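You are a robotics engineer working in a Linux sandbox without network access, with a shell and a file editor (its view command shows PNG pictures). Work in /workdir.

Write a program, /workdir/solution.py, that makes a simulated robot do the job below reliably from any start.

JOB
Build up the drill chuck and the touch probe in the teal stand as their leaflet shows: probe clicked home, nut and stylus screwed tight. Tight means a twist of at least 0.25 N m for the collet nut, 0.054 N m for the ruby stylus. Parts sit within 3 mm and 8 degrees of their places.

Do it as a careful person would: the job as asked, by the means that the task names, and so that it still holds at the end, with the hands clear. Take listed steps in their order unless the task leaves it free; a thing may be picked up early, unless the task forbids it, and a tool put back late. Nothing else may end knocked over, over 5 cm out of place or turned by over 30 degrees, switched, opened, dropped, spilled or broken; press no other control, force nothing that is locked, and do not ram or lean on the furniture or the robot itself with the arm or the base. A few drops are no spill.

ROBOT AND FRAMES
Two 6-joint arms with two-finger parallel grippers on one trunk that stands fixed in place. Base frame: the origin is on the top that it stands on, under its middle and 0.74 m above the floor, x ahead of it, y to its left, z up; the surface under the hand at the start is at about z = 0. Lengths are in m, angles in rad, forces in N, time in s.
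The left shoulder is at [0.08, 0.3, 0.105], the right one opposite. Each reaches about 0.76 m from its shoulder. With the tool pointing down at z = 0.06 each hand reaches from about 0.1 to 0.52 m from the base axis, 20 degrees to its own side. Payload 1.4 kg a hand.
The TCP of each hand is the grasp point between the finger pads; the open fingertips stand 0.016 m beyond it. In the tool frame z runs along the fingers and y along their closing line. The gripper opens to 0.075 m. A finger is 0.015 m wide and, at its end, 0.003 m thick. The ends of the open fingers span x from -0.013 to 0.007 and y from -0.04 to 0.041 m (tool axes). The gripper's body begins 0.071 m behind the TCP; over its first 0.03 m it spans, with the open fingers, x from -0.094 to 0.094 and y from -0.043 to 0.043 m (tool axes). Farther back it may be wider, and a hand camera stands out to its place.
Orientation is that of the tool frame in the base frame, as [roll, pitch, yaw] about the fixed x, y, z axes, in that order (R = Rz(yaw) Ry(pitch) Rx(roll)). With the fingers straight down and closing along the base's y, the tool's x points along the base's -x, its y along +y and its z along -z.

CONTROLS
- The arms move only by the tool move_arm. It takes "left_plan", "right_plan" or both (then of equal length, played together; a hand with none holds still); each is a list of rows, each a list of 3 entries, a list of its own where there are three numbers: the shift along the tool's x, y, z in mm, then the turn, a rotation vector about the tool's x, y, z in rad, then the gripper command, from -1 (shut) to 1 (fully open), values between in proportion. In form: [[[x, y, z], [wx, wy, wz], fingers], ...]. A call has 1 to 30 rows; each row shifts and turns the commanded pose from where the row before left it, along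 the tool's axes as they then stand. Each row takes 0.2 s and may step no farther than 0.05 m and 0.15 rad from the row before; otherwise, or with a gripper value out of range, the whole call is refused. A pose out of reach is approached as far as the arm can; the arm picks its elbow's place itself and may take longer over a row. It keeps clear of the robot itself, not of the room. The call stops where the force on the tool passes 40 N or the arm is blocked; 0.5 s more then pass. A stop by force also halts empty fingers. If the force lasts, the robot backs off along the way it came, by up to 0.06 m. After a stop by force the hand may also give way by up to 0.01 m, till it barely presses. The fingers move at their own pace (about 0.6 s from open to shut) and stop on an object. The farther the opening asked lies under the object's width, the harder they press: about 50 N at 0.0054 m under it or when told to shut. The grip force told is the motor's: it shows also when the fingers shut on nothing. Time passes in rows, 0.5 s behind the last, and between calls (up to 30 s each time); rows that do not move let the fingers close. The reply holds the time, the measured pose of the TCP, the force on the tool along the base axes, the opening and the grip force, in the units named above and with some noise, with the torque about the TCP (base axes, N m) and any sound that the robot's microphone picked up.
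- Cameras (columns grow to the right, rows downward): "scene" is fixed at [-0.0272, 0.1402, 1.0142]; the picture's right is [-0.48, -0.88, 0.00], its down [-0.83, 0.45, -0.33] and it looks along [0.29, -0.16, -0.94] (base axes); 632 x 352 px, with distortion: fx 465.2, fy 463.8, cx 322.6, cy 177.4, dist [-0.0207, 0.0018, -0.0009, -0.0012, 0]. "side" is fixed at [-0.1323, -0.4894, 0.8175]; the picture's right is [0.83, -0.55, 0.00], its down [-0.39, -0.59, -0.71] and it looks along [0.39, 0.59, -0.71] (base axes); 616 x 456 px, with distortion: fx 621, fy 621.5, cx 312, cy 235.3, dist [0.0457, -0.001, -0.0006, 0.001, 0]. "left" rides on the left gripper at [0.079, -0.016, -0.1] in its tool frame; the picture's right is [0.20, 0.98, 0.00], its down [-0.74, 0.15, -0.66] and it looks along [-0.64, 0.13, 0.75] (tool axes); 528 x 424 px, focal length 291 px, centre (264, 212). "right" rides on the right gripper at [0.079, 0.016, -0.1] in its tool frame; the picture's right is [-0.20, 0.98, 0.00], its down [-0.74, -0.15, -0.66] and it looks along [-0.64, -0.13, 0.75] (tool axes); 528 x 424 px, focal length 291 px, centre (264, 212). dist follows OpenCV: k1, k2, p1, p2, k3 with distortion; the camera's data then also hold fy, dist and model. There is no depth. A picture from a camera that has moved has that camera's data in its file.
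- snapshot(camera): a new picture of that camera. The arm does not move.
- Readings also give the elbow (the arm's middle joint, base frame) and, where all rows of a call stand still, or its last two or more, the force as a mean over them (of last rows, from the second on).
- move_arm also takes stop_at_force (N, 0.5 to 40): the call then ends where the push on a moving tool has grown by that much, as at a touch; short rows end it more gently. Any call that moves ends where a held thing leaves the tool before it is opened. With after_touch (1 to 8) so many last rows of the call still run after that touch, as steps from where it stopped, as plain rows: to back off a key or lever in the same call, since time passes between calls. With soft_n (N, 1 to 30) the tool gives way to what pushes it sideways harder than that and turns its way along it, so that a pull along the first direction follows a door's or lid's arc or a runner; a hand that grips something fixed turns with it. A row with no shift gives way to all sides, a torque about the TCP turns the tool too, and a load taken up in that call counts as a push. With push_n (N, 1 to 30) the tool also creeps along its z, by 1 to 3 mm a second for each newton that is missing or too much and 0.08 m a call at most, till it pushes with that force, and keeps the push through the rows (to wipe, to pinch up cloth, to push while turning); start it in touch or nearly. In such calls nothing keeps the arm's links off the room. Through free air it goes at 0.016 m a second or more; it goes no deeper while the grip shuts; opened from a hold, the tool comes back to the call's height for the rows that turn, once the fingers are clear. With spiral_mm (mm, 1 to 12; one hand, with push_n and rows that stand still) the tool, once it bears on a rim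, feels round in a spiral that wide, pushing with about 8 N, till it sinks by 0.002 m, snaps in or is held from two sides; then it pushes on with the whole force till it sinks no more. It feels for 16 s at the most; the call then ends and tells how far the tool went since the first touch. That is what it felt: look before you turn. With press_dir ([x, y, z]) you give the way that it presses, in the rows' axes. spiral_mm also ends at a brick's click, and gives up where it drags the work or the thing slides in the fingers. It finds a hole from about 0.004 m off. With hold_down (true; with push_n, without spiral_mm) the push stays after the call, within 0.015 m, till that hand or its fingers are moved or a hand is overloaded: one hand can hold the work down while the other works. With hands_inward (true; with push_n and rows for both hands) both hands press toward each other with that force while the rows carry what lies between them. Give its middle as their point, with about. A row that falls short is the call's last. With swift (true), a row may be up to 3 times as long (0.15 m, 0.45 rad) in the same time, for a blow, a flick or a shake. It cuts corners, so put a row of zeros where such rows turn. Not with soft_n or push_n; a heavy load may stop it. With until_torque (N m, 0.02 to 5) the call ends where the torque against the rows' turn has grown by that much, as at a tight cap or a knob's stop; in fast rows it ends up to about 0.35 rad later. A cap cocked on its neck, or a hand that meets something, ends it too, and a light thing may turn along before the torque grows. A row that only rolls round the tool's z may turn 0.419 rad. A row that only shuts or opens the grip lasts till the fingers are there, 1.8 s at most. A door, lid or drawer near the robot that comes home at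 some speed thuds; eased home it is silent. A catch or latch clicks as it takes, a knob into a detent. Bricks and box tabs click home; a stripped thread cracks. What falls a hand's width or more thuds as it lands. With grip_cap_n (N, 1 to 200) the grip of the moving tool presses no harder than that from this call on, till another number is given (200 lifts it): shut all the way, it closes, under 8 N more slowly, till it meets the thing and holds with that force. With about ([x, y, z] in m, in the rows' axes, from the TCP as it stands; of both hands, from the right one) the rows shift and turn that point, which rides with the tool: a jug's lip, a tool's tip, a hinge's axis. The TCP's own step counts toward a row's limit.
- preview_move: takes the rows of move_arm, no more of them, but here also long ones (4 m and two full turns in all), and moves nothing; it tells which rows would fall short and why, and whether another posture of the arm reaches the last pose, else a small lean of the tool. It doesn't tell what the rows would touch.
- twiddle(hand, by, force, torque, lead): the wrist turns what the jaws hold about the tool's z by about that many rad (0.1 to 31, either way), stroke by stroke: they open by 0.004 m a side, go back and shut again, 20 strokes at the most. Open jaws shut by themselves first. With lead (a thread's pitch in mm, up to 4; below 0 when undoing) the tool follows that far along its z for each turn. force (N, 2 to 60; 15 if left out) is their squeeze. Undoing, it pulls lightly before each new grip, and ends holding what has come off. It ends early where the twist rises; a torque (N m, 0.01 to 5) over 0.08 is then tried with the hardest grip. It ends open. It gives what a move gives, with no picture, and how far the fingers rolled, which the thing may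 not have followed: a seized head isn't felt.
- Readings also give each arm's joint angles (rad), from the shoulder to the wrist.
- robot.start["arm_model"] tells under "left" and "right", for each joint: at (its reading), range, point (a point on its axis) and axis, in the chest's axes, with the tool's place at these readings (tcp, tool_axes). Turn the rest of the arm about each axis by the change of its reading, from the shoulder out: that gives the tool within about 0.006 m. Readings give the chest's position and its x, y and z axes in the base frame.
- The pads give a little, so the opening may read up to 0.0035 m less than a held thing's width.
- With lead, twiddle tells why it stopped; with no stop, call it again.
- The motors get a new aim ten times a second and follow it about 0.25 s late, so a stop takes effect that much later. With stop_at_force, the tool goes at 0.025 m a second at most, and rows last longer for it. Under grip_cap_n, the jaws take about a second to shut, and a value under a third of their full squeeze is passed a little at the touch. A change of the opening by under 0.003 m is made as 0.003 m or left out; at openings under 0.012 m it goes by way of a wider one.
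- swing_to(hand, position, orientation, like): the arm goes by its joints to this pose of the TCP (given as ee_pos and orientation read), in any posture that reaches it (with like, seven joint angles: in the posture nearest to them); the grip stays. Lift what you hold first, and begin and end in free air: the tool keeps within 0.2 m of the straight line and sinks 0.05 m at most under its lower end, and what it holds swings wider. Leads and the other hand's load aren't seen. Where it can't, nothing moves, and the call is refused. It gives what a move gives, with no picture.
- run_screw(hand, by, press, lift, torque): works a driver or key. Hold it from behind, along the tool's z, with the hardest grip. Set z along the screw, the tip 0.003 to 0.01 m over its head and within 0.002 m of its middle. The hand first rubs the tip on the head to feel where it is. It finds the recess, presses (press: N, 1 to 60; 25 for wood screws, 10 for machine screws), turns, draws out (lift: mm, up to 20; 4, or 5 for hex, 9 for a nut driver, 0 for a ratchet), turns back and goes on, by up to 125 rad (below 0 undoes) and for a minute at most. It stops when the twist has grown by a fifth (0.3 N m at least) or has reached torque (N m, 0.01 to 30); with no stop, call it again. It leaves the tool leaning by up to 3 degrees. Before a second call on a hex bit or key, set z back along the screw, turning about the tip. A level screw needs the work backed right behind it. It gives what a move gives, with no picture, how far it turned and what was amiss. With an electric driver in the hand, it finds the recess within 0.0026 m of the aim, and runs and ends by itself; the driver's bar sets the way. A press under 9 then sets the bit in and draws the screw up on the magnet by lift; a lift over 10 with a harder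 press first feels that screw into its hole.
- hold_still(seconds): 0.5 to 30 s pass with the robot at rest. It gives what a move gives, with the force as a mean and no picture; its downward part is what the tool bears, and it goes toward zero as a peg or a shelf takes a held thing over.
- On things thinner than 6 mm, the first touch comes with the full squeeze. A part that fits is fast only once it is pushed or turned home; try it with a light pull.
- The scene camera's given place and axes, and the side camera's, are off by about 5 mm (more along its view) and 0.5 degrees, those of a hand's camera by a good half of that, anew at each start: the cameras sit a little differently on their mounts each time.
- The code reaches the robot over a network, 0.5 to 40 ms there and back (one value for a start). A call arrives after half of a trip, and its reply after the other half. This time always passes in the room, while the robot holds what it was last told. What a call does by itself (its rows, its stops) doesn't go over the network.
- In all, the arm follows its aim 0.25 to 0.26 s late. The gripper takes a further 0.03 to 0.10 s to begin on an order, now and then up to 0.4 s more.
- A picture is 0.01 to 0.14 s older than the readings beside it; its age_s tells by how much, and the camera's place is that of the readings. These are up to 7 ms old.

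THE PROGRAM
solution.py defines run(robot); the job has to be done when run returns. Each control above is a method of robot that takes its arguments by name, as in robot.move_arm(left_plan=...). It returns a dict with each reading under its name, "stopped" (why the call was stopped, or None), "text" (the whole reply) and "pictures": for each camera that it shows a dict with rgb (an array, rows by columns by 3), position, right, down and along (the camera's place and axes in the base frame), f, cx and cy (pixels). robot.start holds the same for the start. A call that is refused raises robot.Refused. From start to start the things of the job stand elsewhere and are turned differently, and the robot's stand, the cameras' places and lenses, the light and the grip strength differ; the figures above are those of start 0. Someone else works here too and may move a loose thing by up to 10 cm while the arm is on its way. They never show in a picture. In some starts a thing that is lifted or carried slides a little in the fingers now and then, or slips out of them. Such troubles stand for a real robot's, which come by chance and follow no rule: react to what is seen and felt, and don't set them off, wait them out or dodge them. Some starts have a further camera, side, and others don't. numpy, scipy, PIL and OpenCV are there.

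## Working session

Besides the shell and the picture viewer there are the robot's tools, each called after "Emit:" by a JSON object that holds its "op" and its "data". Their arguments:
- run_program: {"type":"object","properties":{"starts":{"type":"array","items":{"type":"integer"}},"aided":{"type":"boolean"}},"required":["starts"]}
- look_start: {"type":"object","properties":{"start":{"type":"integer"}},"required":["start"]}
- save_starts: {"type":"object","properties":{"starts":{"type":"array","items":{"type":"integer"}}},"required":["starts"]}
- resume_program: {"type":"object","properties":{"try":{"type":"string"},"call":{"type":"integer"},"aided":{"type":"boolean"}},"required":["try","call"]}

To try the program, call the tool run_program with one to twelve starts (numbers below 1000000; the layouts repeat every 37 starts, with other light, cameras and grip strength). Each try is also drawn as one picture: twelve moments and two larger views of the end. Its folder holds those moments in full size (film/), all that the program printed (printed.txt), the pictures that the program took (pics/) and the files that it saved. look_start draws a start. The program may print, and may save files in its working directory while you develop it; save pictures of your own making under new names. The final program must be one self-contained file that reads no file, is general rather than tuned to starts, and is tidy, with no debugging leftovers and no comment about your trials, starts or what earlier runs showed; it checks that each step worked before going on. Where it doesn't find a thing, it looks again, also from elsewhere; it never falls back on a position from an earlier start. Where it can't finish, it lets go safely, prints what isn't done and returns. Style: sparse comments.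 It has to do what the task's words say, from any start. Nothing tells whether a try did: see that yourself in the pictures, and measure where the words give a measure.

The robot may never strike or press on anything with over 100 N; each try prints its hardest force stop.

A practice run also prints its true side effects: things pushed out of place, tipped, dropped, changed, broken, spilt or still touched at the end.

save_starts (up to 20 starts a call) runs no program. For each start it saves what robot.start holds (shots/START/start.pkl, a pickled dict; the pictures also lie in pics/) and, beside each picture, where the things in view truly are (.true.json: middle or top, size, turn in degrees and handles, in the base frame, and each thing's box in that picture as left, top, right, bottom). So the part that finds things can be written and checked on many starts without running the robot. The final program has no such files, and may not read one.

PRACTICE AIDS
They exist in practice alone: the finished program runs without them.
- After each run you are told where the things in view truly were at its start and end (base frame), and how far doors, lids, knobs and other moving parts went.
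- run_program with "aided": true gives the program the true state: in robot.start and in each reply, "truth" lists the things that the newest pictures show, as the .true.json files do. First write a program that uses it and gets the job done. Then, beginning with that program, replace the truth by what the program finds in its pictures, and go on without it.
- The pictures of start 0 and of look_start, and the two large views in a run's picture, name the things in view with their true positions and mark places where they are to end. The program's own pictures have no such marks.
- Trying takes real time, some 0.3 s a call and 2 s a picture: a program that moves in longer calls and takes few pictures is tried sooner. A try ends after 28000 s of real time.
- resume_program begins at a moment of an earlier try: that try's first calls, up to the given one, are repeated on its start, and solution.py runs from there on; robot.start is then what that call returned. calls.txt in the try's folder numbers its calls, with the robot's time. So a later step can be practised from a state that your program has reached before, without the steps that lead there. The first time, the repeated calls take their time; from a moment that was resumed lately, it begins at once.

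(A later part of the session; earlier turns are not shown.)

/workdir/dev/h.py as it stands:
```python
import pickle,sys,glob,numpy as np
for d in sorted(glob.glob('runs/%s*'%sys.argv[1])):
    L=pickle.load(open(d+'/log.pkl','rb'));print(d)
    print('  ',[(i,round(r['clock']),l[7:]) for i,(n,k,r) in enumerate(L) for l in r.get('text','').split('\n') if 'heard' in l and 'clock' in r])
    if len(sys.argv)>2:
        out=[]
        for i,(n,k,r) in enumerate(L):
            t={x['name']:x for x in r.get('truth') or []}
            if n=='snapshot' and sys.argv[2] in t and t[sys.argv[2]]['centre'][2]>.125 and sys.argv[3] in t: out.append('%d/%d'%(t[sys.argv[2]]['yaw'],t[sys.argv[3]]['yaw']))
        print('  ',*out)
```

```bash
cd /workdir && for s in 19 7 4; do echo "#### $s"; awk '/===== nut/,/===== probe/' runs/027_start$s/dev.txt | grep -v 'low\|state' | cut -c1-150 | head -90; done
```

```text
#### 19
===== nut 770.1 486 663
  take nut left at 11.0 lean 25.0 room 1.8 True 0.83 [-0.5  0.2 -0.3  2.2  1.5  0. ]
  at tcp [  -9.4 -159.2   38.2] miss [-1.4  1.3 -0.1  4.   1.1  0.4] lag [ 2.3 -1.2  8.6  4.7 -1.2  1.3] [-0.5  3.5 -2.4] F [0.3 0.6 0. ] open 52.8
  shut tcp [  -9.4 -158.5   38.7] miss [-1.4  0.7 -0.6 -0.9  0.7 -1.5] lag [ 3.3 -2.8 14.2 -4.3 -3.3 -0.3] [-0.1  3.  -2.9] F [-0.9  0.4 -0.1] open 40
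  hold nut True 0.85 [ 0.  -0.5 -1.  -3.4 -1.3 -0. ]
  hold nut True 0.82 [-0.2  0.1  0.1  0.6  1.5  0. ]
  host 0.69 [-0.2 -0.3  0.5 -0.6  1.9 -0. ]
  sight 3 0.82 [-1.4  1.5  1.1  9.1  4.2  0. ]
    nut true [ -2.   49.5 227. ] 1 -100.0 mine-true (array([-0.5,  0.6,  1.5]), 1)
  host 0.74 [-0.1  0.   0.3 -1.3  0.9  0. ]
  sight 2 0.77 [-0.3  0.4 -0.1 -0.2  1.1  0. ]
    nut true [  0.   47.5 217. ] 0 -100.0 mine-true (array([-0.3,  0.8,  1. ]), 0)
  hover tcp [ -2.6  51.8 224.1] miss [-0.  -0.2 -0.2 -0.6 -0.7 -3. ] lag [ 4.9  3.4  5.8 -2.  -1.2 -8.8] [ 1.3  1.  -2.6] F [ 0.1 -0.7  0.3] open 40.9
  height 127.3
  standing 2 [(np.float64(0.85), np.float64(127.0)), (np.float64(0.86), np.float64(127.0))] [ -0.2  47.6 127. ] [ 0.2 -1.2]
    nut true [  0.   46.5 138. ] 0 -100.0 mine-true (array([-0.2,  1.1,  0.5]), 0)
  turner left lean 26.0 span 140.0
   stroke 139.0 None [0.71 0.08] 40.3 []
    nut true [  0.   46.5 137. ] 0 121.0 mine-true (array([-0.2,  1.1,  1.5]), 0)
   stroke 279.0 None [0.57 0.12] 41.4 []
    nut true [  0.   46.5 137. ] 0 -19.0 mine-true (array([-0.2,  1.1,  1.5]), 0)
   stroke 419.0 None [0.47 0.08] 41.1 []
    nut true [  0.   46.5 136. ] 0 -157.0 mine-true (array([-0.2,  1.1,  2.5]), 0)
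   stroke 558.0 None [0.41 0.09] 40.5 []
    nut true [  0.   46.5 136. ] 0 63.0 mine-true (array([-0.2,  1.1,  2.5]), 0)
   stroke 697.0 None [1.29 0.07] 41.4 []
    nut true [  0.   46.5 135. ] 0 -75.0 mine-true (array([-0.2,  1.1,  3.5]), 0)
   stroke 836.0 None [1.2  0.06] 40.7 []
    nut true [  0.   46.5 135. ] 0 148.0 mine-true (array([-0.2,  1.1,  3.5]), 0)
   stroke 975.0 None [1.14 0.1 ] 40.9 []
    nut true [  0.   46.5 134. ] 0 9.0 mine-true (array([-0.2,  1.1,  4.5]), 0)
   stroke 1111.0 stopped in row 28 (left hand): the torque grew by the amount asked; the commanded pose is now the measured one [-0.    0.07] 40.3 []
      more [0.37 0.15]
      more [0.48 0.6 ]
      more [1.   0.42]
    nut true [  0.   46.5 133. ] 0 -117.0 mine-true (array([-0.2,  1.1,  5.5]), 0)
   stroke 1129.0 stopped in row 6 (left hand): the torque grew by the amount asked; the commanded pose is now the measured one [-0.    0.05] 40.3 []
      more [0.29 0.09]
      more [0.61 0.2 ]
      more [0.97 0.47]
      more [0.97 0.62]
    nut true [  0.   46.5 133. ] 0 -121.0 mine-true (array([-0.2,  1.1,  5.5]), 0)
   stroke 1141.0 stopped in row 5 (left hand): the torque grew by the amount asked; the commanded pose is now the measured one [-0.    0.01] 40.9 []
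      more [0.49 0.02]
      more [0.41 0.05]
      more [0.58 0.2 ]
      more [0.52 0.16]
    nut true [  0.   46.5 133. ] 0 -122.0 mine-true (array([-0.2,  1.1,  5.5]), 0)
   stroke 1142.0 stopped in row 2 (left hand): the torque grew by the amount asked; the commanded pose is now the measured one [-0.    0.05] 41.4 []
      more [0.37 0.12]
      more [0.57 0.21]
      more [0.71 0.4 ]
      more [1.05 0.43]
    nut true [  0.   46.5 133. ] 0 -122.0 mine-true (array([-0.2,  1.1,  5.5]), 0)
   stroke 1144.0 stopped in row 3 (left hand): the torque grew by the amount asked; the commanded pose is now the measured one [-0.   -0.01] 41.4 []
      more [0.47 0.04]
      more [0.17 0.2 ]
      more [0.63 0.38]
      more [0.93 0.42]
    nut true [  0.   46.5 133. ] 0 -122.0 mine-true (array([-0.2,  1.1,  5.5]), 0)
   stroke 1146.0 stopped in row 3 (left hand): the torque grew by the amount asked; the commanded pose is now the measured one [-0.   -0.17] 41.4 []
      more [0.39 0.11]
      more [0.8  0.02]
      more [0.86 0.21]
      more [1.02 0.41]
    nut true [  0.   46.5 133. ] 0 -122.0 mine-true (array([-0.2,  1.1,  5.5]), 0)
   stroke 1147.0 stopped in row 3 (left hand): the torque grew by the amount asked; the commanded pose is now the measured one [-0.    0.02] 41.4 []
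      more [ 0.26 -0.05]
      more [0.63 0.06]
      more [0.85 0.3 ]
      more [0.62 0.39]
    nut true [  0.   46.5 133. ] 0 -122.0 mine-true (array([-0.2,  1.1,  5.5]), 0)
   stroke 1147.0 stopped in row 2 (left hand): the torque grew by the amount asked; the commanded pose is now the measured one [-0.  0.] 41.4 []
      more [0.29 0.01]
      more [0.42 0.01]
      more [0.86 0.31]
      more [0.81 0.56]
    nut true [  0.   46.5 133. ] 0 -122.0 mine-true (array([-0.2,  1.1,  5.5]), 0)
   stroke 1160.0 stopped in row 4 (left hand): the torque grew by the amount asked; the commanded pose is now the measured one [-0.    0.02] 40.9 []
      more [0.57 0.04]
      more [0.64 0.25]
      more [0.85 0.22]
      more [0.54 0.18]
    nut true [  0.   46.5 133. ] 0 -123.0 mine-true (array([-0.2,  1.1,  5.5]), 0)
   stroke 1162.0 stopped in row 3 (left hand): the torque grew by the amount asked; the commanded pose is now the measured one [-0.   -0.23] 41.4 []
      more [0.62 0.11]
      more [0.7  0.06]
      more [0.58 0.25]
      more [1.35 0.57]
    nut true [  0.   46.5 133. ] 0 -122.0 mine-true (array([-0.2,  1.1,  5.5]), 0)
#### 7
===== nut 667.6 487 592
  take nut left at 11.0 lean -35.0 room 4.7 True 0.91 [ 0.1  0.3  1.   0.   0.1 -0. ]
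  at tcp [  -8.5 -163.2   39.2] miss [-0.7  0.1  2.2 -1.8 -0.6 -1.2] lag [ 7.4 -3.2 12.5 -1.7 -2.2 -2.9] [ 2.8  3.8 -2.3] F [ 0.9  2.6 -0.3] open 52.8
  shut tcp [  -9.2 -163.1   39.3] miss [ 0.1 -0.1  2.1 -2.2 -0.4 -0.5] lag [ 9.1 -2.2 11.4 -2.6 -2.5 -4.9] [ 3.6  3.6 -2.4] F [ 1.3 -0.7  0. ] open 41
  hold nut True 0.93 [-0.2  0.2  3.5 -1.   5.4  0. ]
  hold nut True 0.93 [ 0.2  0.   0.4  0.  -9.7 -0. ]
  host 0.75 [-0.3 -0.3 -0.2  0.3  0.8  0. ]
  sight 3 0.81 [ 0.1  0.8 -1.9 27.8 -3.8  0. ]
    nut true [  0.   47.5 226. ] 0 -80.0 mine-true (array([-0.5,  1.2,  0.5]), 2)
  host 0.74 [-0.1  0.   0.   0.5 -0.6 -0. ]
  sight 2 0.83 [-0.2 -0.4  0.6  3.9  3.3 -0. ]
    nut true [  0.   45.5 218. ] 2 -80.0 mine-true (array([-0.2,  0.6,  1.1]), 0)
  hover tcp [ -3.1  46.5 223.3] miss [-0.   0.   0.3 -1.1 -1.8 -0.4] lag [11.1  1.5  7.5  1.4  3.2 -4.3] [ 2.7  3.1 -2.4] F [-0.5 -0.2 -1.5] open 41.1
  height 127.7
  standing 2 [(np.float64(0.86), np.float64(126.8)), (np.float64(0.86), np.float64(126.9))] [ -0.6  47.2 126.8] [10.4 -0. ]
    nut true [  0.   46.5 138. ] 0 -80.0 mine-true (array([-0.5,  0.7,  0.3]), 1)
  turner left lean 10.0 span 130.0
   stroke 129.0 None [0.14 0.09] 40.2 []
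    nut true [  0.   46.5 137. ] 0 151.0 mine-true (array([-0.5,  0.7,  1.3]), 1)
   stroke 258.0 None [0.1  0.15] 41.1 []
    nut true [  0.   46.5 137. ] 0 24.0 mine-true (array([-0.5,  0.7,  1.3]), 1)
   stroke 388.0 None [0.1  0.13] 41.4 []
    nut true [  0.   46.5 136. ] 0 -104.0 mine-true (array([-0.5,  0.7,  2.3]), 1)
   stroke 517.0 None [0.15 0.08] 41.1 []
    nut true [  0.   46.5 136. ] 0 128.0 mine-true (array([-0.5,  0.7,  2.3]), 1)
   stroke 646.0 None [0.15 0.11] 40.5 []
    nut true [  0.   46.5 135. ] 0 2.0 mine-true (array([-0.5,  0.7,  3.3]), 1)
   stroke 775.0 None [0.06 0.1 ] 40.8 []
    nut true [  0.   46.5 135. ] 0 -125.0 mine-true (array([-0.5,  0.7,  3.3]), 1)
   stroke 904.0 None [0.17 0.06] 41.1 []
    nut true [  0.   46.5 134. ] 0 113.0 mine-true (array([-0.5,  0.7,  4.3]), 1)
   stroke 1033.0 None [0.15 0.1 ] 41.1 []
    nut true [  0.   46.5 134. ] 0 -7.0 mine-true (array([-0.5,  0.7,  4.3]), 1)
   stroke 1124.0 stopped in row 20 (left hand): the torque grew by the amount asked; the commanded pose is now the measured one [-0.    0.02] 41.4 []
      more [0.05 0.1 ]
      more [0.24 0.27]
      more [0.33 0.33]
      more [0.39 0.29]
    nut true [  0.   46.5 133. ] 0 -95.0 mine-true (array([-0.5,  0.7,  5.3]), 1)
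   stroke 1141.0 stopped in row 6 (left hand): the torque grew by the amount asked; the commanded pose is now the measured one [-0.    0.01] 40.2 []
      more [0.01 0.12]
      more [0.08 0.2 ]
      more [0.35 0.39]
      more [0.54 0.57]
    nut true [  0.   46.5 133. ] 0 -100.0 mine-true (array([-0.5,  0.7,  5.3]), 1)
   stroke 1143.0 stopped in row 3 (left hand): the torque grew by the amount asked; the commanded pose is now the measured one [-0.   -0.05] 41.4 []
      more [0.03 0.1 ]
      more [0.06 0.06]
      more [0.24 0.22]
      more [0.41 0.3 ]
    nut true [  0.   46.5 133. ] 0 -100.0 mine-true (array([-0.5,  0.7,  5.3]), 1)
   stroke 1164.0 stopped in row 7 (left hand): the torque grew by the amount asked; the commanded pose is now the measured one [-0.    0.02] 40.2 []
      more [0.02 0.06]
      more [0.06 0.2 ]
      more [0.32 0.38]
      more [0.56 0.58]
    nut true [  0.   46.5 133. ] 0 -101.0 mine-true (array([-0.5,  0.7,  5.3]), 1)
   stroke 1166.0 stopped in row 3 (left hand): the torque grew by the amount asked; the commanded pose is now the measured one [-0.   -0.03] 41.4 []
      more [0.04 0.13]
      more [0.09 0.14]
      more [0.27 0.3 ]
      more [0.33 0.45]
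    nut true [  0.   46.5 133. ] 0 -101.0 mine-true (array([-0.5,  0.7,  5.3]), 1)
   stroke 1189.0 stopped in row 7 (left hand): the torque grew by the amount asked; the commanded pose is now the measured one [-0.    0.06] 40.8 []
      more [0.02 0.1 ]
      more [0.23 0.36]
      more [0.46 0.51]
      more [0.59 0.64]
    nut true [  0.   46.5 133. ] 0 -102.0 mine-true (array([-0.5,  0.7,  5.3]), 1)
   stroke 1212.0 stopped in row 7 (left hand): the torque grew by the amount asked; the commanded pose is now the measured one [-0.    0.04] 40.5 []
      more [0.02 0.13]
      more [0.16 0.29]
      more [0.41 0.57]
      more [0.58 0.78]
    nut true [  0.   46.5 133. ] 0 -102.0 mine-true (array([-0.5,  0.7,  5.3]), 1)
   stroke 1235.0 stopped in row 7 (left hand): the torque grew by the amount asked; the commanded pose is now the measured one [-0.   -0.02] 40.5 []
      more [-0.05  0.07]
      more [0.09 0.37]
      more [0.37 0.38]
      more [0.56 0.53]
    nut true [  0.   46.5 133. ] 0 -103.0 mine-true (array([-0.5,  0.7,  5.3]), 1)
   stroke 1237.0 stopped in row 3 (left hand): the torque grew by the amount asked; the commanded pose is now the measured one [-0.   -0.03] 41.4 []
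      more [0.04 0.11]
      more [0.09 0.15]
      more [0.36 0.28]
      more [0.49 0.6 ]
    nut true [  0.   46.5 133. ] 0 -103.0 mine-true (array([-0.5,  0.7,  5.3]), 1)
   stroke 1238.0 stopped in row 3 (left hand): the torque grew by the amount asked; the commanded pose is now the measured one [-0.   -0.08] 41.4 []
      more [-0.02  0.13]
      more [0.03 0.13]
#### 4
===== nut 613.9 443 533
  take nut left at 11.0 lean -35.0 room 4.5 True 0.95 [-0.1  0.1  1.  -0.9 -1.9  0. ]
  at tcp [  -7.7 -156.1   40.8] miss [-0.6  0.1  0.4  1.5 -2.  -3.3] lag [ 3.1 -1.   4.4 -6.1 -0.6 -5. ] [ 1.1  0.4 -0.6] F [-0.5 -0.8  1.7] open 52.7
  shut tcp [  -7.7 -156.    40.8] miss [-0.6 -0.   0.5  3.6 -1.2 -2.3] lag [ 2.6  1.2  0.2 -1.1 -0.9 -2.9] [ 0.9  0.2 -0.6] F [-0.9 -1.1 -0.7] open 40
  hold nut True 0.87 [ 0.6 -0.1  1.2  2.3 -8.7  0. ]
  hold nut True 0.91 [ 0.1  0.   0.2  0.1 -2.3 -0. ]
  host 0.68 [-0.2 -0.1  0.3  0.8 -1.6 -0. ]
  sight 3 0.82 [-0.6  0.1 -1.3 17.3 27.   0.3]
    nut true [  0.   47.5 226. ] 1 -94.0 mine-true (array([-0.2,  0.7,  1.3]), 2)
  host 0.64 [-0.2 -0.1  0.   0.3 -0.4  0. ]
  sight 2 0.82 [-0.1  0.2  0.3  2.6  1.4  0. ]
    nut true [  0.   45.5 217. ] 1 -94.0 mine-true (array([-0.3,  1.4,  1.3]), 0)
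  hover tcp [ -3.   47.3 225.2] miss [-0.2 -0.1  0.4 -3.7  1.2  1.6] lag [ 2.3  1.6 -5.2 -2.2 -8.4 -2.2] [-0.  -1.4  0.4] F [-0.5 -0.3 -2. ] open 40.5
  height 127.9
  standing 2 [(np.float64(0.88), np.float64(127.3)), (np.float64(0.88), np.float64(127.4))] [  0.4  47.3 127.3] [-7.1  1. ]
    nut true [  0.   46.5 138. ] 0 -94.0 mine-true (array([0.3, 0.8, 0.8]), 0)
  turner left lean 18.0 span 130.0
   stroke 130.0 None [0.11 0.11] 40.8 []
    nut true [  0.   46.5 137. ] 0 136.0 mine-true (array([0.3, 0.8, 1.8]), 0)
   stroke 260.0 None [-0.05  0.07] 40.5 []
    nut true [  0.   46.5 137. ] 0 7.0 mine-true (array([0.3, 0.8, 1.8]), 0)
   stroke 390.0 None [0.17 0.09] 41.1 []
    nut true [  0.   46.5 136. ] 0 -122.0 mine-true (array([0.3, 0.8, 2.8]), 0)
   stroke 520.0 None [0.17 0.02] 41.1 []
    nut true [  0.   46.5 136. ] 0 108.0 mine-true (array([0.3, 0.8, 2.8]), 0)
   stroke 649.0 None [0.22 0.02] 40.5 []
    nut true [  0.   46.5 135. ] 0 -22.0 mine-true (array([0.3, 0.8, 3.8]), 0)
   stroke 779.0 None [0.08 0.06] 41.1 []
    nut true [  0.   46.5 135. ] 0 -151.0 mine-true (array([0.3, 0.8, 3.8]), 0)
   stroke 909.0 None [0.03 0.05] 41.1 []
    nut true [  0.   46.5 134. ] 0 78.0 mine-true (array([0.3, 0.8, 4.8]), 0)
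   stroke 1039.0 None [0.08 0.01] 40.5 []
    nut true [  0.   46.5 134. ] 0 -51.0 mine-true (array([0.3, 0.8, 4.8]), 0)
   stroke 1109.0 stopped in row 16 (left hand): the torque grew by the amount asked; the commanded pose is now the measured one [-0.    0.03] 40.1 []
      more [0.06 0.07]
      more [0.24 0.21]
      more [0.45 0.48]
      more [0.49 0.56]
    nut true [  0.   46.5 133. ] 0 -114.0 mine-true (array([0.3, 0.8, 5.8]), 0)
   stroke 1122.0 stopped in row 5 (left hand): the torque grew by the amount asked; the commanded pose is now the measured one [-0.   -0.04] 40.5 []
      more [0.  0.1]
      more [0.09 0.16]
      more [0.47 0.42]
      more [0.79 0.58]
    nut true [  0.   46.5 133. ] 0 -117.0 mine-true (array([0.3, 0.8, 5.8]), 0)
   stroke 1138.0 stopped in row 5 (left hand): the torque grew by the amount asked; the commanded pose is now the measured one [-0.    0.08] 40.5 []
      more [0.14 0.28]
      more [0.47 0.45]
      more [0.64 0.6 ]
    nut true [  0.   46.5 133. ] 0 -117.0 mine-true (array([0.3, 0.8, 5.8]), 0)
   stroke 1155.0 stopped in row 5 (left hand): the torque grew by the amount asked; the commanded pose is now the measured one [-0.    0.08] 40.5 []
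      more [0.02 0.24]
      more [0.35 0.46]
      more [0.61 0.66]
    nut true [  0.   46.5 133. ] 0 -118.0 mine-true (array([0.3, 0.8, 5.8]), 0)
   stroke 1174.0 stopped in row 6 (left hand): the torque grew by the amount asked; the commanded pose is now the measured one [-0.    0.11] 40.5 []
      more [-0.01  0.2 ]
      more [0.31 0.46]
      more [0.55 0.5 ]
      more [0.68 0.68]
    nut true [  0.   46.5 133. ] 0 -118.0 mine-true (array([0.3, 0.8, 5.8]), 0)
  standing 1 [(np.float64(0.76), np.float64(122.2)), (np.float64(0.76), np.float64(122.4))] [  0.2  47.6 122.2] [2.9 1.3]
    nut true [  0.   46.5 133. ] 0 -118.0 mine-true (array([0.2, 1.1, 0.7]), 0)
===== probe 923.3 660 918
```

View /workdir/start0/pics/000_scene.png

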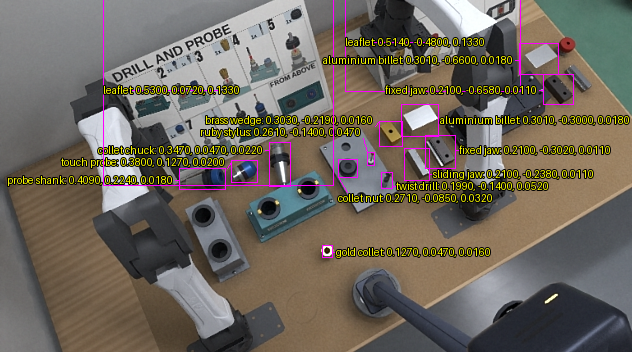

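```bash
cd /workdir && python dev/h.py 027 'ruby stylus' 'touch probe'; for s in 7 4; do echo "#### $s"; awk '/===== probe/,/END/' runs/027_start$s/dev.txt | grep -v 'state\|stylus true' | cut -c1-170 | head -90; done
```

```text
runs/027_start19
   [(877, 1251, 'snap')]
   -49/8 -48/8 -48/8 -48/8 -48/8 -48/8 -48/8 -48/8 -156/8 92/7 -17/7 -132/7 121/7 7/7 -91/6 161/6 46/6 -42/6 -50/6 -49/7 -53/2 -53/3 -68/-13 -90/-34 -90/-35 -92/-36 -92/-36 -92/-36 -111/-55 -111/-55 -114/-58 -114/-58 -114/-58 -114/-59 -114/-58 -119/-63 -135/-80 -137/-81 -137/-81 -137/-81 -136/-80 -139/-83 -139/-83 -139/-83
runs/027_start4
   [(762, 1065, 'snap')]
   -59/131 -59/131 -59/131 -59/131 -59/131 -66/131 -66/131 -66/131 -179/131 59/131 -56/131 -179/131 59/131 -54/130 -179/130 59/130 -45/130 -58/130 -68/129 -68/129 -68/129 -68/129 -68/129 -68/129 -68/129 -68/129 -68/129 -68/129 -68/129 -69/129 -69/128 -69/128 -69/128 -68/129 -71/126 -71/126 -71/126 -71/126 -72/126 -72/126 -72/126
runs/027_start7
   [(1156, 1376, 'snap')]
   -88/179 -88/179 -88/179 -88/179 -88/179 -88/180 -88/180 -88/180 151/178 31/178 -75/178 164/178 59/178 -63/178 -165/178 72/177 -43/177 -122/146 -122/146 -122/146 -122/145 -122/145 -122/145 -122/145 -122/145 -122/145 -122/145 -122/145 -122/145 -123/145 -123/145 -123/145 -123/144 -123/144 -123/144 -123/144 -123/144 -123/144 -123/144 -123/144 -123/144
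#### 7
===== probe 1300.3 1095 1501
  take probe left at 19.0 lean 90.0 room 3.3 False 0.83 [ -1.8  -0.5  -0.   -1.1   0.4 -10.2]
  at tcp [88.2 89.8 23.6] miss [ 0.5  0.3  0.9 -1.8 -1.1 -0.1] lag [ 5.6 -8.9 14.2 -8.5 -7.   3.7] [-1.1  1.7 -0.4] F [ 5.  -3.  -0.9] open 50.7
  shut tcp [87.8 89.9 23.5] miss [ 0.9  0.2  1.   1.7 -0.   2.6] lag [ 2.7 -4.5  7.9 -3.7 -5.5  6.8] [-1.3  0.8 -0.3] F [ 1.2 -1.3  0.5] open 39.0
  hold probe True 0.83 [ 1.1  1.3  1.8 -4.6  1.2 -9.6]
  hold probe False 0.9 [ 0.2  0.   0.2  1.2 -0.8 -0. ]
  host 0.75 [-0.4 -0.1  0.8 -1.   0.2 -0. ]
  sight 2 0.87 [ -0.9  -0.4  -0.8   4.6 -10.7  -0. ]
    probe true [ -1.  -47.5 155. ] 1 -178.0 mine-true (array([-0.1,  0.5,  1.1]), 1)
  host 0.74 [-0.1  0.   0.  -0.3 -0.5  0. ]
  sight 1 0.86 [-0.3  0.3 -0.  -0.1  4.  -0. ]
    probe true [  0.  -47.5 147. ] 0 -178.0 mine-true (array([0.2, 0.3, 0.8]), 0)
  hover tcp [ -1.9 -46.7 147.9] miss [-0.1  0.   0.3  0.4 -0.4 -2.7] lag [ 2.2  8.9 -9.1 14.5  8.9  7.1] [ 1.1 -0.1 -1.6] F [-0.3 -0.8 -1.5] open 39.0
     low [ 0.2 -0.5 11.2] [-2.4 -0.9] 0.3 [-1.4  0.7  1.9]
     low [-0.1  0.2 10.9] [-2.3  6. ] 2.9 [ 0.8  1.2 -1.6]
     low [-0.2 -0.7 10. ] [-3.  14.9] 4.7 [0.1 2.5 2.8]
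  height 126.0
   press 3 [ -1.3 -47.5 124.8] [-4.3 11.3] [ 0.9 -2.5  2.7] None False
       {'name': 'touch probe', 'centre': [0.256, -0.026, 0.141], 'size': [0.04, 0.04, 0.057], 'yaw': -179.0, 'tilt': 1, 'foot_top_z': [0.112, 0.169]}
   press 6 [ -1.7 -48.8 121.5] [-1.2 -3. ] [ 0.7 -0.2 -0.2] None False
       {'name': 'touch probe', 'centre': [0.257, -0.027, 0.137], 'size': [0.04, 0.04, 0.057], 'yaw': -180.0, 'tilt': 1, 'foot_top_z': [0.109, 0.166]}
   press 10 [ -1.8 -49.  120.2] [ -1.1 -12.4] [ 1.9 -2.4  6.7] None False
       {'name': 'touch probe', 'centre': [0.256, -0.027, 0.137], 'size': [0.04, 0.04, 0.057], 'yaw': 180.0, 'tilt': 1, 'foot_top_z': [0.108, 0.166]}
   press 14 [ -1.9 -49.6 118.3] [  1.4 -18.1] [ 0.4 -0.6 11.3] None False
       {'name': 'touch probe', 'centre': [0.256, -0.027, 0.136], 'size': [0.04, 0.04, 0.057], 'yaw': 180.0, 'tilt': 1, 'foot_top_z': [0.107, 0.165]}
   press 18 [ -2.3 -50.2 113.7] [  2.9 -38.6] [ 1.9 -3.4 11.8] None False
       {'name': 'touch probe', 'centre': [0.256, -0.027, 0.132], 'size': [0.04, 0.04, 0.057], 'yaw': 179.0, 'tilt': 2, 'foot_top_z': [0.103, 0.162]}
   press 22 [ -2.5 -49.8 111.2] [  4.4 -42.5] [ 1.5 -3.4 14.7] None False
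       {'name': 'touch probe', 'centre': [0.256, -0.027, 0.132], 'size': [0.04, 0.04, 0.057], 'yaw': 179.0, 'tilt': 2, 'foot_top_z': [0.103, 0.161]}
   press 26 [ -3.  -50.4 109.4] [  6.6 -43.3] [ 1.1 -4.2 19.2] None False
       {'name': 'touch probe', 'centre': [0.256, -0.027, 0.132], 'size': [0.04, 0.04, 0.057], 'yaw': 179.0, 'tilt': 2, 'foot_top_z': [0.103, 0.161]}
   press 30 [ -3.5 -52.  105.4] [  9.4 -45.7] [-0.5 -1.4 21. ] None False
       {'name': 'touch probe', 'centre': [0.256, -0.027, 0.132], 'size': [0.04, 0.04, 0.057], 'yaw': 178.0, 'tilt': 1, 'foot_top_z': [0.103, 0.161]}
   press 35 [ -4.8 -54.  103.8] [ 11.9 -42.1] [ 3.6 -5.9 24.3] None False
       {'name': 'touch probe', 'centre': [0.256, -0.027, 0.132], 'size': [0.04, 0.04, 0.057], 'yaw': 178.0, 'tilt': 1, 'foot_top_z': [0.103, 0.161]}
  standing 1 [(np.float64(0.86), np.float64(115.7)), (np.float64(0.87), np.float64(115.9))] [ -0.8 -46.5 115.9] [ 2.3 -4.2]
    probe true [  0.  -47.5 132. ] 0 179.0 mine-true (array([-0.8,  0.9,  0.4]), 0)
===== stylus 1386.8 1172 1657
  take stylus left at 8.0 lean -35.0 room 4.9 True 0.8 [-0.9 -0.3 -0.1  0.7  1.  -0. ]
  at tcp [   5.6 -207.3   39.9] miss [ 0.4 -0.4  0.5 -2.8 -1.9  3.2] lag [  4.6   2.6   7.5 -13.9  10.   12.2] [ 4.1  0.5 -4. ] F [-0.3  0.3  0.3] open 25.8
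  shut tcp [   5.9 -207.7   39.5] miss [ 0.1  0.   0.9  0.1 -0.3  3. ] lag [ 4.3  2.4  5.3 -8.  10.3 11.7] [ 3.7  0.9 -3.6] F [-1.4  2.1  0.2] open 13.2
  hold stylus True 0.86 [ 0.3  0.   0.1 -6.9  6.2 -0.1]
  hold stylus True 0.81 [ 0.2 -0.1 -0.1  4.2 -3.3  0. ]
  host 0.9 [ 0.8 -0.5  0.1  1.   0.1  0. ]
  sight 3 0.88 [ -0.1  -0.3   1.1 -22.3 -13.6  -0. ]
  host 0.92 [-0.4  0.   0.1  1.2 -0.9 -0. ]
  sight 2 0.9 [ 0.1  0.2  0.1 -0.6  0.2  0. ]
  hover tcp [  1.1 -43.9 186. ] miss [ 1.  -0.1  1.5 -3.6 -7.3 -0.5] lag [ 3.9 -5.2  0.1 -6.9  4.6  7.9] [2.5 0.4 1.1] F [ 0.6 -0.7 -0.8] open 13.2
     low [ 0.8 -0.9  3.3] [0.5 2.6] 0.6 [ 0.6 -0.9  2.4]
     low [ 0.6 -0.5  2.3] [1.2 2.2] 2.4 [ 0.5 -0.1  2.7]
     low [ 0.8 -0.6  1.3] [-4.   6.6] 4.2 [ 2.6 -1.8  3.2]
  height 163.3
  standing 2 [(np.float64(0.84), np.float64(162.2)), (np.float64(0.83), np.float64(163.9))] [ -1.1 -47.1 162.2] [23.6 -9.3]
  turner left lean 34.0 span 120.0
   stroke 120.0 None [0.7  0.12] 13.5 []
   stroke 240.0 None [1.11 0.04] 14.7 []
   stroke 359.0 None [0.96 0.12] 13.8 []
   stroke 479.0 None [1.  0.1] 14.4 []
   stroke 599.0 None [1.4  0.13] 13.8 []
   stroke 719.0 None [0.8  0.08] 14.4 []
   stroke 838.0 None [1.06 0.04] 13.5 []
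   stroke 958.0 None [0.86 0.07] 14.4 []
   stroke 1079.0 None [0.36 0.12] 14.1 []
   stroke 1199.0 None [0.89 0.13] 13.8 []
   stroke 1318.0 None [1.05 0.09] 13.8 []
   stroke 1436.0 stopped in row 24 (left hand): the held thing left the tool; the commanded pose is now the measured one [-0.   -0.03] 3.6 []
      more [0.01 0.06]
   stroke 1556.0 None [0.15 0.07] 13.5 []
   stroke 1676.0 None [0.64 0.  ] 13.8 []
   stroke 1796.0 None [0.34 0.12] 13.8 []
   stroke 1916.0 None [0.12 0.08] 13.8 []
   stroke 2036.0 None [-0.33 -0.03] 13.5 []
   stroke 2156.0 None [1.01 0.04] 13.5 []
   stroke 2276.0 None [0.73 0.11] 13.5 []
   stroke 2396.0 None [0.59 0.05] 13.5 []
   stroke 2516.0 None [1.17 0.09] 13.8 []
   stroke 2636.0 None [0.81 0.08] 13.5 []
   stroke 2756.0 None [0.45 0.02] 13.5 []
   stroke 2876.0 None [ 0.73 -0.07] 13.5 []
   stroke 2996.0 None [1.2  0.07] 13.8 []
   stroke 3117.0 None [0.45 0.1 ] 13.5 []
   stroke 3237.0 None [ 1.08 -0.11] 13.5 []
   stroke 3357.0 None [0.58 0.09] 13.8 []
   stroke 3477.0 None [0.85 0.05] 13.8 []
   stroke 3597.0 None [0.88 0.09] 13.5 []
   stroke 3716.0 None [0.58 0.04] 13.5 []
  standing 1 [(np.float64(0.86), np.float64(161.7)), (np.float64(0.81), np.float64(161.8))] [ -0.3 -47.4 161.7] [3.4 5.3]
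END 2060.1 1543 2902
#### 4
===== probe 923.3 660 918
  take probe left at 19.0 lean -90.0 room 1.0 True 0.74 [ 0.5  0.6 -0.6  6.7 13.6  5.9]
  at tcp [ 92.3 -96.3  26.5] miss [ 0.7 -0.2  0.5 -3.1  1.  -0.6] lag [ 6.9  0.7  4.2 -5.5  1.6  4.4] [ 2.4  2.  -1.4] F [ 2.6 -1.5  2. ] open 45.6
  shut tcp [ 91.8 -96.6  26.9] miss [ 1.2  0.1  0.2 -0.4 -2.6 -0.1] lag [ 6.1  0.2  4.7 -6.9  6.   4.8] [ 2.7  2.1 -1.7] F [0.8 0.5 0.8] open 39.1
  hold probe True 0.88 [ 2.1 -0.8 -0.2 -1.3 -2.7  2.3]
  put down [139.3  72.3  20. ] [-0.39 -0.92  0.  ] 16.6
  hold probe False 0.89 [-0.1  0.3 -0.2  1.5 -0.7 -0.3]
     low [-0.2 -0.2 33.8] [-398.7 -917.1] 4.8 [ 3.4 -1.  -1.5]
     fit probe [138.7  72.5  17.7] [-0.42 -0.91  0.01] [  0.6    0.7    0.78 144.  ]
     fit probe [138.7  72.5  17.8] [-0.42 -0.91  0.  ] [  0.6    0.7    0.79 144.  ]
    probe true [132.   55.5  20. ] 90 -24.0 mine-true (array([-0.2,  2. , -2.1]), 90)
  take probe left at 19.0 lean 58.0 room 4.7 False 0.78 [-0.2 -1.4  0.5 14.3 -6.3 15.3]
  at tcp [131.2  53.   23.6] miss [-0.3  0.5  0.3  4.5 -2.7  2.2] lag [  5.   14.6 -17.   10.7   3.2  11.3] [ 1.9  0.8 -1. ] F [ 1.1 -1.6 -0.2] open 52.0
  shut tcp [131.1  52.9  23.3] miss [-0.3  0.6  0.6  0.9 -5.8  1.1] lag [  5.8   9.4 -11.4   4.7   3.4   9.5] [ 2.1  1.1 -0.6] F [ 0.3 -1.9  0.7] open 39.1
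  hold probe False 0.84 [  0.7   1.4   2.6  33.  -14.5  -1.8]
  hold probe False 0.78 [  0.5  -0.1   0.2  -6.8 -23.7   0.1]
  host 0.62 [-0.6 -0.4  0.2  1.2 -0.3 -0. ]
  sight 2 0.89 [ -0.8  -0.7   0.2 -15.5 -16.6  -0.1]
    probe true [ -1.  -46.5 156. ] 2 132.0 mine-true (array([-0. ,  0.1,  1.1]), 3)
  host 0.6 [-0.  -0.  -0.2  0.3  1.4  0. ]
  sight 1 0.79 [ 0.4  0.4 -0.2  5.5 -5.8 -0. ]
    probe true [  0.  -48.5 146. ] 1 132.0 mine-true (array([0.5, 0.7, 1.1]), 0)
  hover tcp [ -2.6 -46.5 150.7] miss [-0.6  0.1 -0.1 -5.   2.2 -0.7] lag [ 1.6 11.9 -6.5  3.7 13.2 12.3] [ 2.1 -0.  -0.9] F [-0.6  0.6 -2.8] open 39.1
     low [ 0.3 -0.5 14. ] [0.8 4.5] 2.7 [-0.3 -2.9  0. ]
     low [ 0.6  0.2 10.7] [-3.  -4.4] 2.2 [-0.4 -0.9  0. ]
     low [ 0.6 -0.   9.7] [-4.5 -2.8] 4.0 [-1.  -1.3  2.1]
     low [0.7 0.2 8.2] [-8.8 -2.5] 5.3 [-0.3 -3.4  4.9]
  height 124.2
   press 3 [ -0.9 -47.8 124.7] [-6.3  1.3] [ 0.8 -2.7  2.2] None False
       {'name': 'touch probe', 'centre': [0.257, 0.023, 0.14], 'size': [0.04, 0.04, 0.057], 'yaw': 131.0, 'tilt': 0, 'foot_top_z': [0.112, 0.169]}
   press 6 [ -1.  -48.1 122.5] [-5.8  3.2] [ 1.4 -2.7  5.4] None False
       {'name': 'touch probe', 'centre': [0.257, 0.023, 0.138], 'size': [0.04, 0.04, 0.057], 'yaw': 131.0, 'tilt': 0, 'foot_top_z': [0.109, 0.167]}
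   press 10 [ -1.6 -48.8 121.1] [-0.7  2.5] [ 2.9 -1.7  7.8] None False
       {'name': 'touch probe', 'centre': [0.257, 0.023, 0.137], 'size': [0.04, 0.04, 0.057], 'yaw': 131.0, 'tilt': 0, 'foot_top_z': [0.108, 0.165]}
   press 14 [ -2.4 -48.  119.9] [ 2.2 -1.7] [ 3.1 -0.4 10.1] None False
       {'name': 'touch probe', 'centre': [0.257, 0.023, 0.136], 'size': [0.04, 0.04, 0.057], 'yaw': 131.0, 'tilt': 0, 'foot_top_z': [0.108, 0.165]}
   press 18 [ -2.5 -48.6 119. ] [ 3.1 -6.2] [ 2.2 -3.1 12.8] None False
       {'name': 'touch probe', 'centre': [0.257, 0.023, 0.135], 'size': [0.04, 0.04, 0.057], 'yaw': 131.0, 'tilt': 1, 'foot_top_z': [0.107, 0.164]}
   press 22 [ -2.6 -48.1 115.3] [17.5 -9.6] [ 3.1 -4.3 14.3] None False
       {'name': 'touch probe', 'centre': [0.257, 0.023, 0.132], 'size': [0.04, 0.04, 0.057], 'yaw': 131.0, 'tilt': 0, 'foot_top_z': [0.103, 0.16]}
   press 26 [ -4.3 -47.9 110.8] [ 26.7 -18.8] [ 5.2 -5.9 17. ] None False
       {'name': 'touch probe', 'centre': [0.257, 0.023, 0.132], 'size': [0.04, 0.04, 0.057], 'yaw': 131.0, 'tilt': 0, 'foot_top_z': [0.103, 0.16]}
   press 30 [  1.5 -51.7 122.3] [-3. 19.] [-1.3  2.5  2.5] stopped in row 2 (left hand): the arm was blocked; the commanded pose is now the measured one False
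       {'name': 'touch probe', 'centre': [0.257, 0.023, 0.132], 'size': [0.04, 0.04, 0.057], 'yaw': 131.0, 'tilt': 0, 'foot_top_z': [0.103, 0.16]}
   press 35 [ -5.2 -49.9 109.3] [ 27.7 -14.2] [ 3.3 -4.4 37.2] None False
       {'name': 'touch probe', 'centre': [0.257, 0.023, 0.132], 'size': [0.04, 0.04, 0.057], 'yaw': 131.0, 'tilt': 0, 'foot_top_z': [0.103, 0.16]}
  standing 2 [(np.float64(0.92), np.float64(115.9)), (np.float64(0.94), np.float64(115.9))] [ -0.  -47.5 115.9] [11.1 -2.8]
    probe true [  0.  -47.5 132. ] 0 131.0 mine-true (array([ 0.2, -0. ,  0.4]), 1)
===== stylus 1075.8 775 1124
  take stylus right at 8.0 lean -35.0 room 4.4 True 0.75 [ 0.4  0.4 -0.1 -0.2 -0.1  0. ]
  at tcp [   0.6 -208.2   38.6] miss [ 0.2 -0.3  1.4 -2.2 -2.6  0.7] lag [ 3.5  2.2 -9.3  6.8  3.1 -2.9] [-0.5  2.2  1. ] F [1.3 5.1 0. ] open 25.8
  shut tcp [   0.6 -208.3   38.4] miss [ 0.2 -0.2  1.6 -1.2 -3.4  0.1] lag [ 6.   1.7 -9.7  7.   2.8 -4.7] [-0.9  2.7  1.2] F [ 0.4 -0.7  0.5] open 13.6
  hold stylus True 0.84 [ -1.2   0.5   0.4  -6.6 -13.3   0.1]
  hold stylus True 0.74 [-1.1  0.4  0.1  1.8 37.1  0.3]
  host 0.9 [ 0.5 -0.2 -0.5 -3.9 -0.7  0. ]
  sight 3 0.81 [ 0.6  0.6  0.9 10.7 -9.4 -0.5]
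  host 0.85 [ 0.1  0.   0.1  0.  -0.5  0. ]
  sight 2 0.79 [-0.3  0.8  0.5  1.8  2.3  0. ]
  hover tcp [ -1.9 -49.  187.1] miss [-0.2  0.1 -0.3 -2.6  3.4  2.5] lag [-4.1  0.   0.5 -4.8  2.  10.5] [ 1.3  0.6 -0.2] F [-0.2  0.5  1. ] open 13.6
     low [0.1 0.9 5.2] [-0.2  1.4] 0.7 [-1.5  5.8  3. ]
     low [0.2 0.7 3.1] [-1.2 -4.8] 1.4 [-1.3  2.6  2. ]
     low [0.5 0.7 2.7] [-4.2 -6.7] 3.8 [-1.3  3.   3.4]
     low [1.3 0.4 3.1] [-12.  -15.6] 7.0 [-2.   8.3  4.7]
  height 165.1
  standing 2 [(np.float64(0.81), np.float64(163.4)), (np.float64(0.8), np.float64(163.5))] [  0.6 -46.7 163.4] [ 3.  -8.9]
  turner right lean 34.0 span 120.0
   stroke 120.0 None [0.73 0.07] 13.6 []
   stroke 239.0 None [1.43 0.07] 13.9 []
   stroke 360.0 None [0.11 0.04] 13.9 []
   stroke 480.0 None [0.59 0.09] 13.6 []
   stroke 599.0 None [0.27 0.07] 13.9 []
   stroke 719.0 None [1.6  0.03] 14.3 []
   stroke 839.0 None [1.21 0.09] 13.6 []
   stroke 959.0 None [1.28 0.05] 13.9 []
   stroke 1078.0 None [1.   0.08] 13.6 []
   stroke 1198.0 None [1.21 0.08] 14.3 []
   stroke 1317.0 None [0.99 0.14] 14.3 []
   stroke 1437.0 None [0.71 0.1 ] 14.3 []
   stroke 1557.0 None [0.56 0.12] 14.3 []
   stroke 1676.0 None [1.22 0.08] 14.3 []
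   stroke 1795.0 None [1.81 0.11] 14.3 []
   stroke 1915.0 None [0.66 0.13] 14.3 []
   stroke 2034.0 None [1.18 0.13] 14.3 []
   stroke 2154.0 None [1.64 0.15] 14.3 []
   stroke 2273.0 None [1.45 0.11] 14.3 []
   stroke 2393.0 None [1.31 0.1 ] 14.3 []
   stroke 2512.0 None [2.22 0.11] 14.3 []
   stroke 2632.0 None [1.42 0.08] 14.3 []
   stroke 2750.0 None [1.58 0.07] 13.9 []
   stroke 2870.0 None [2.25 0.17] 14.3 []
```

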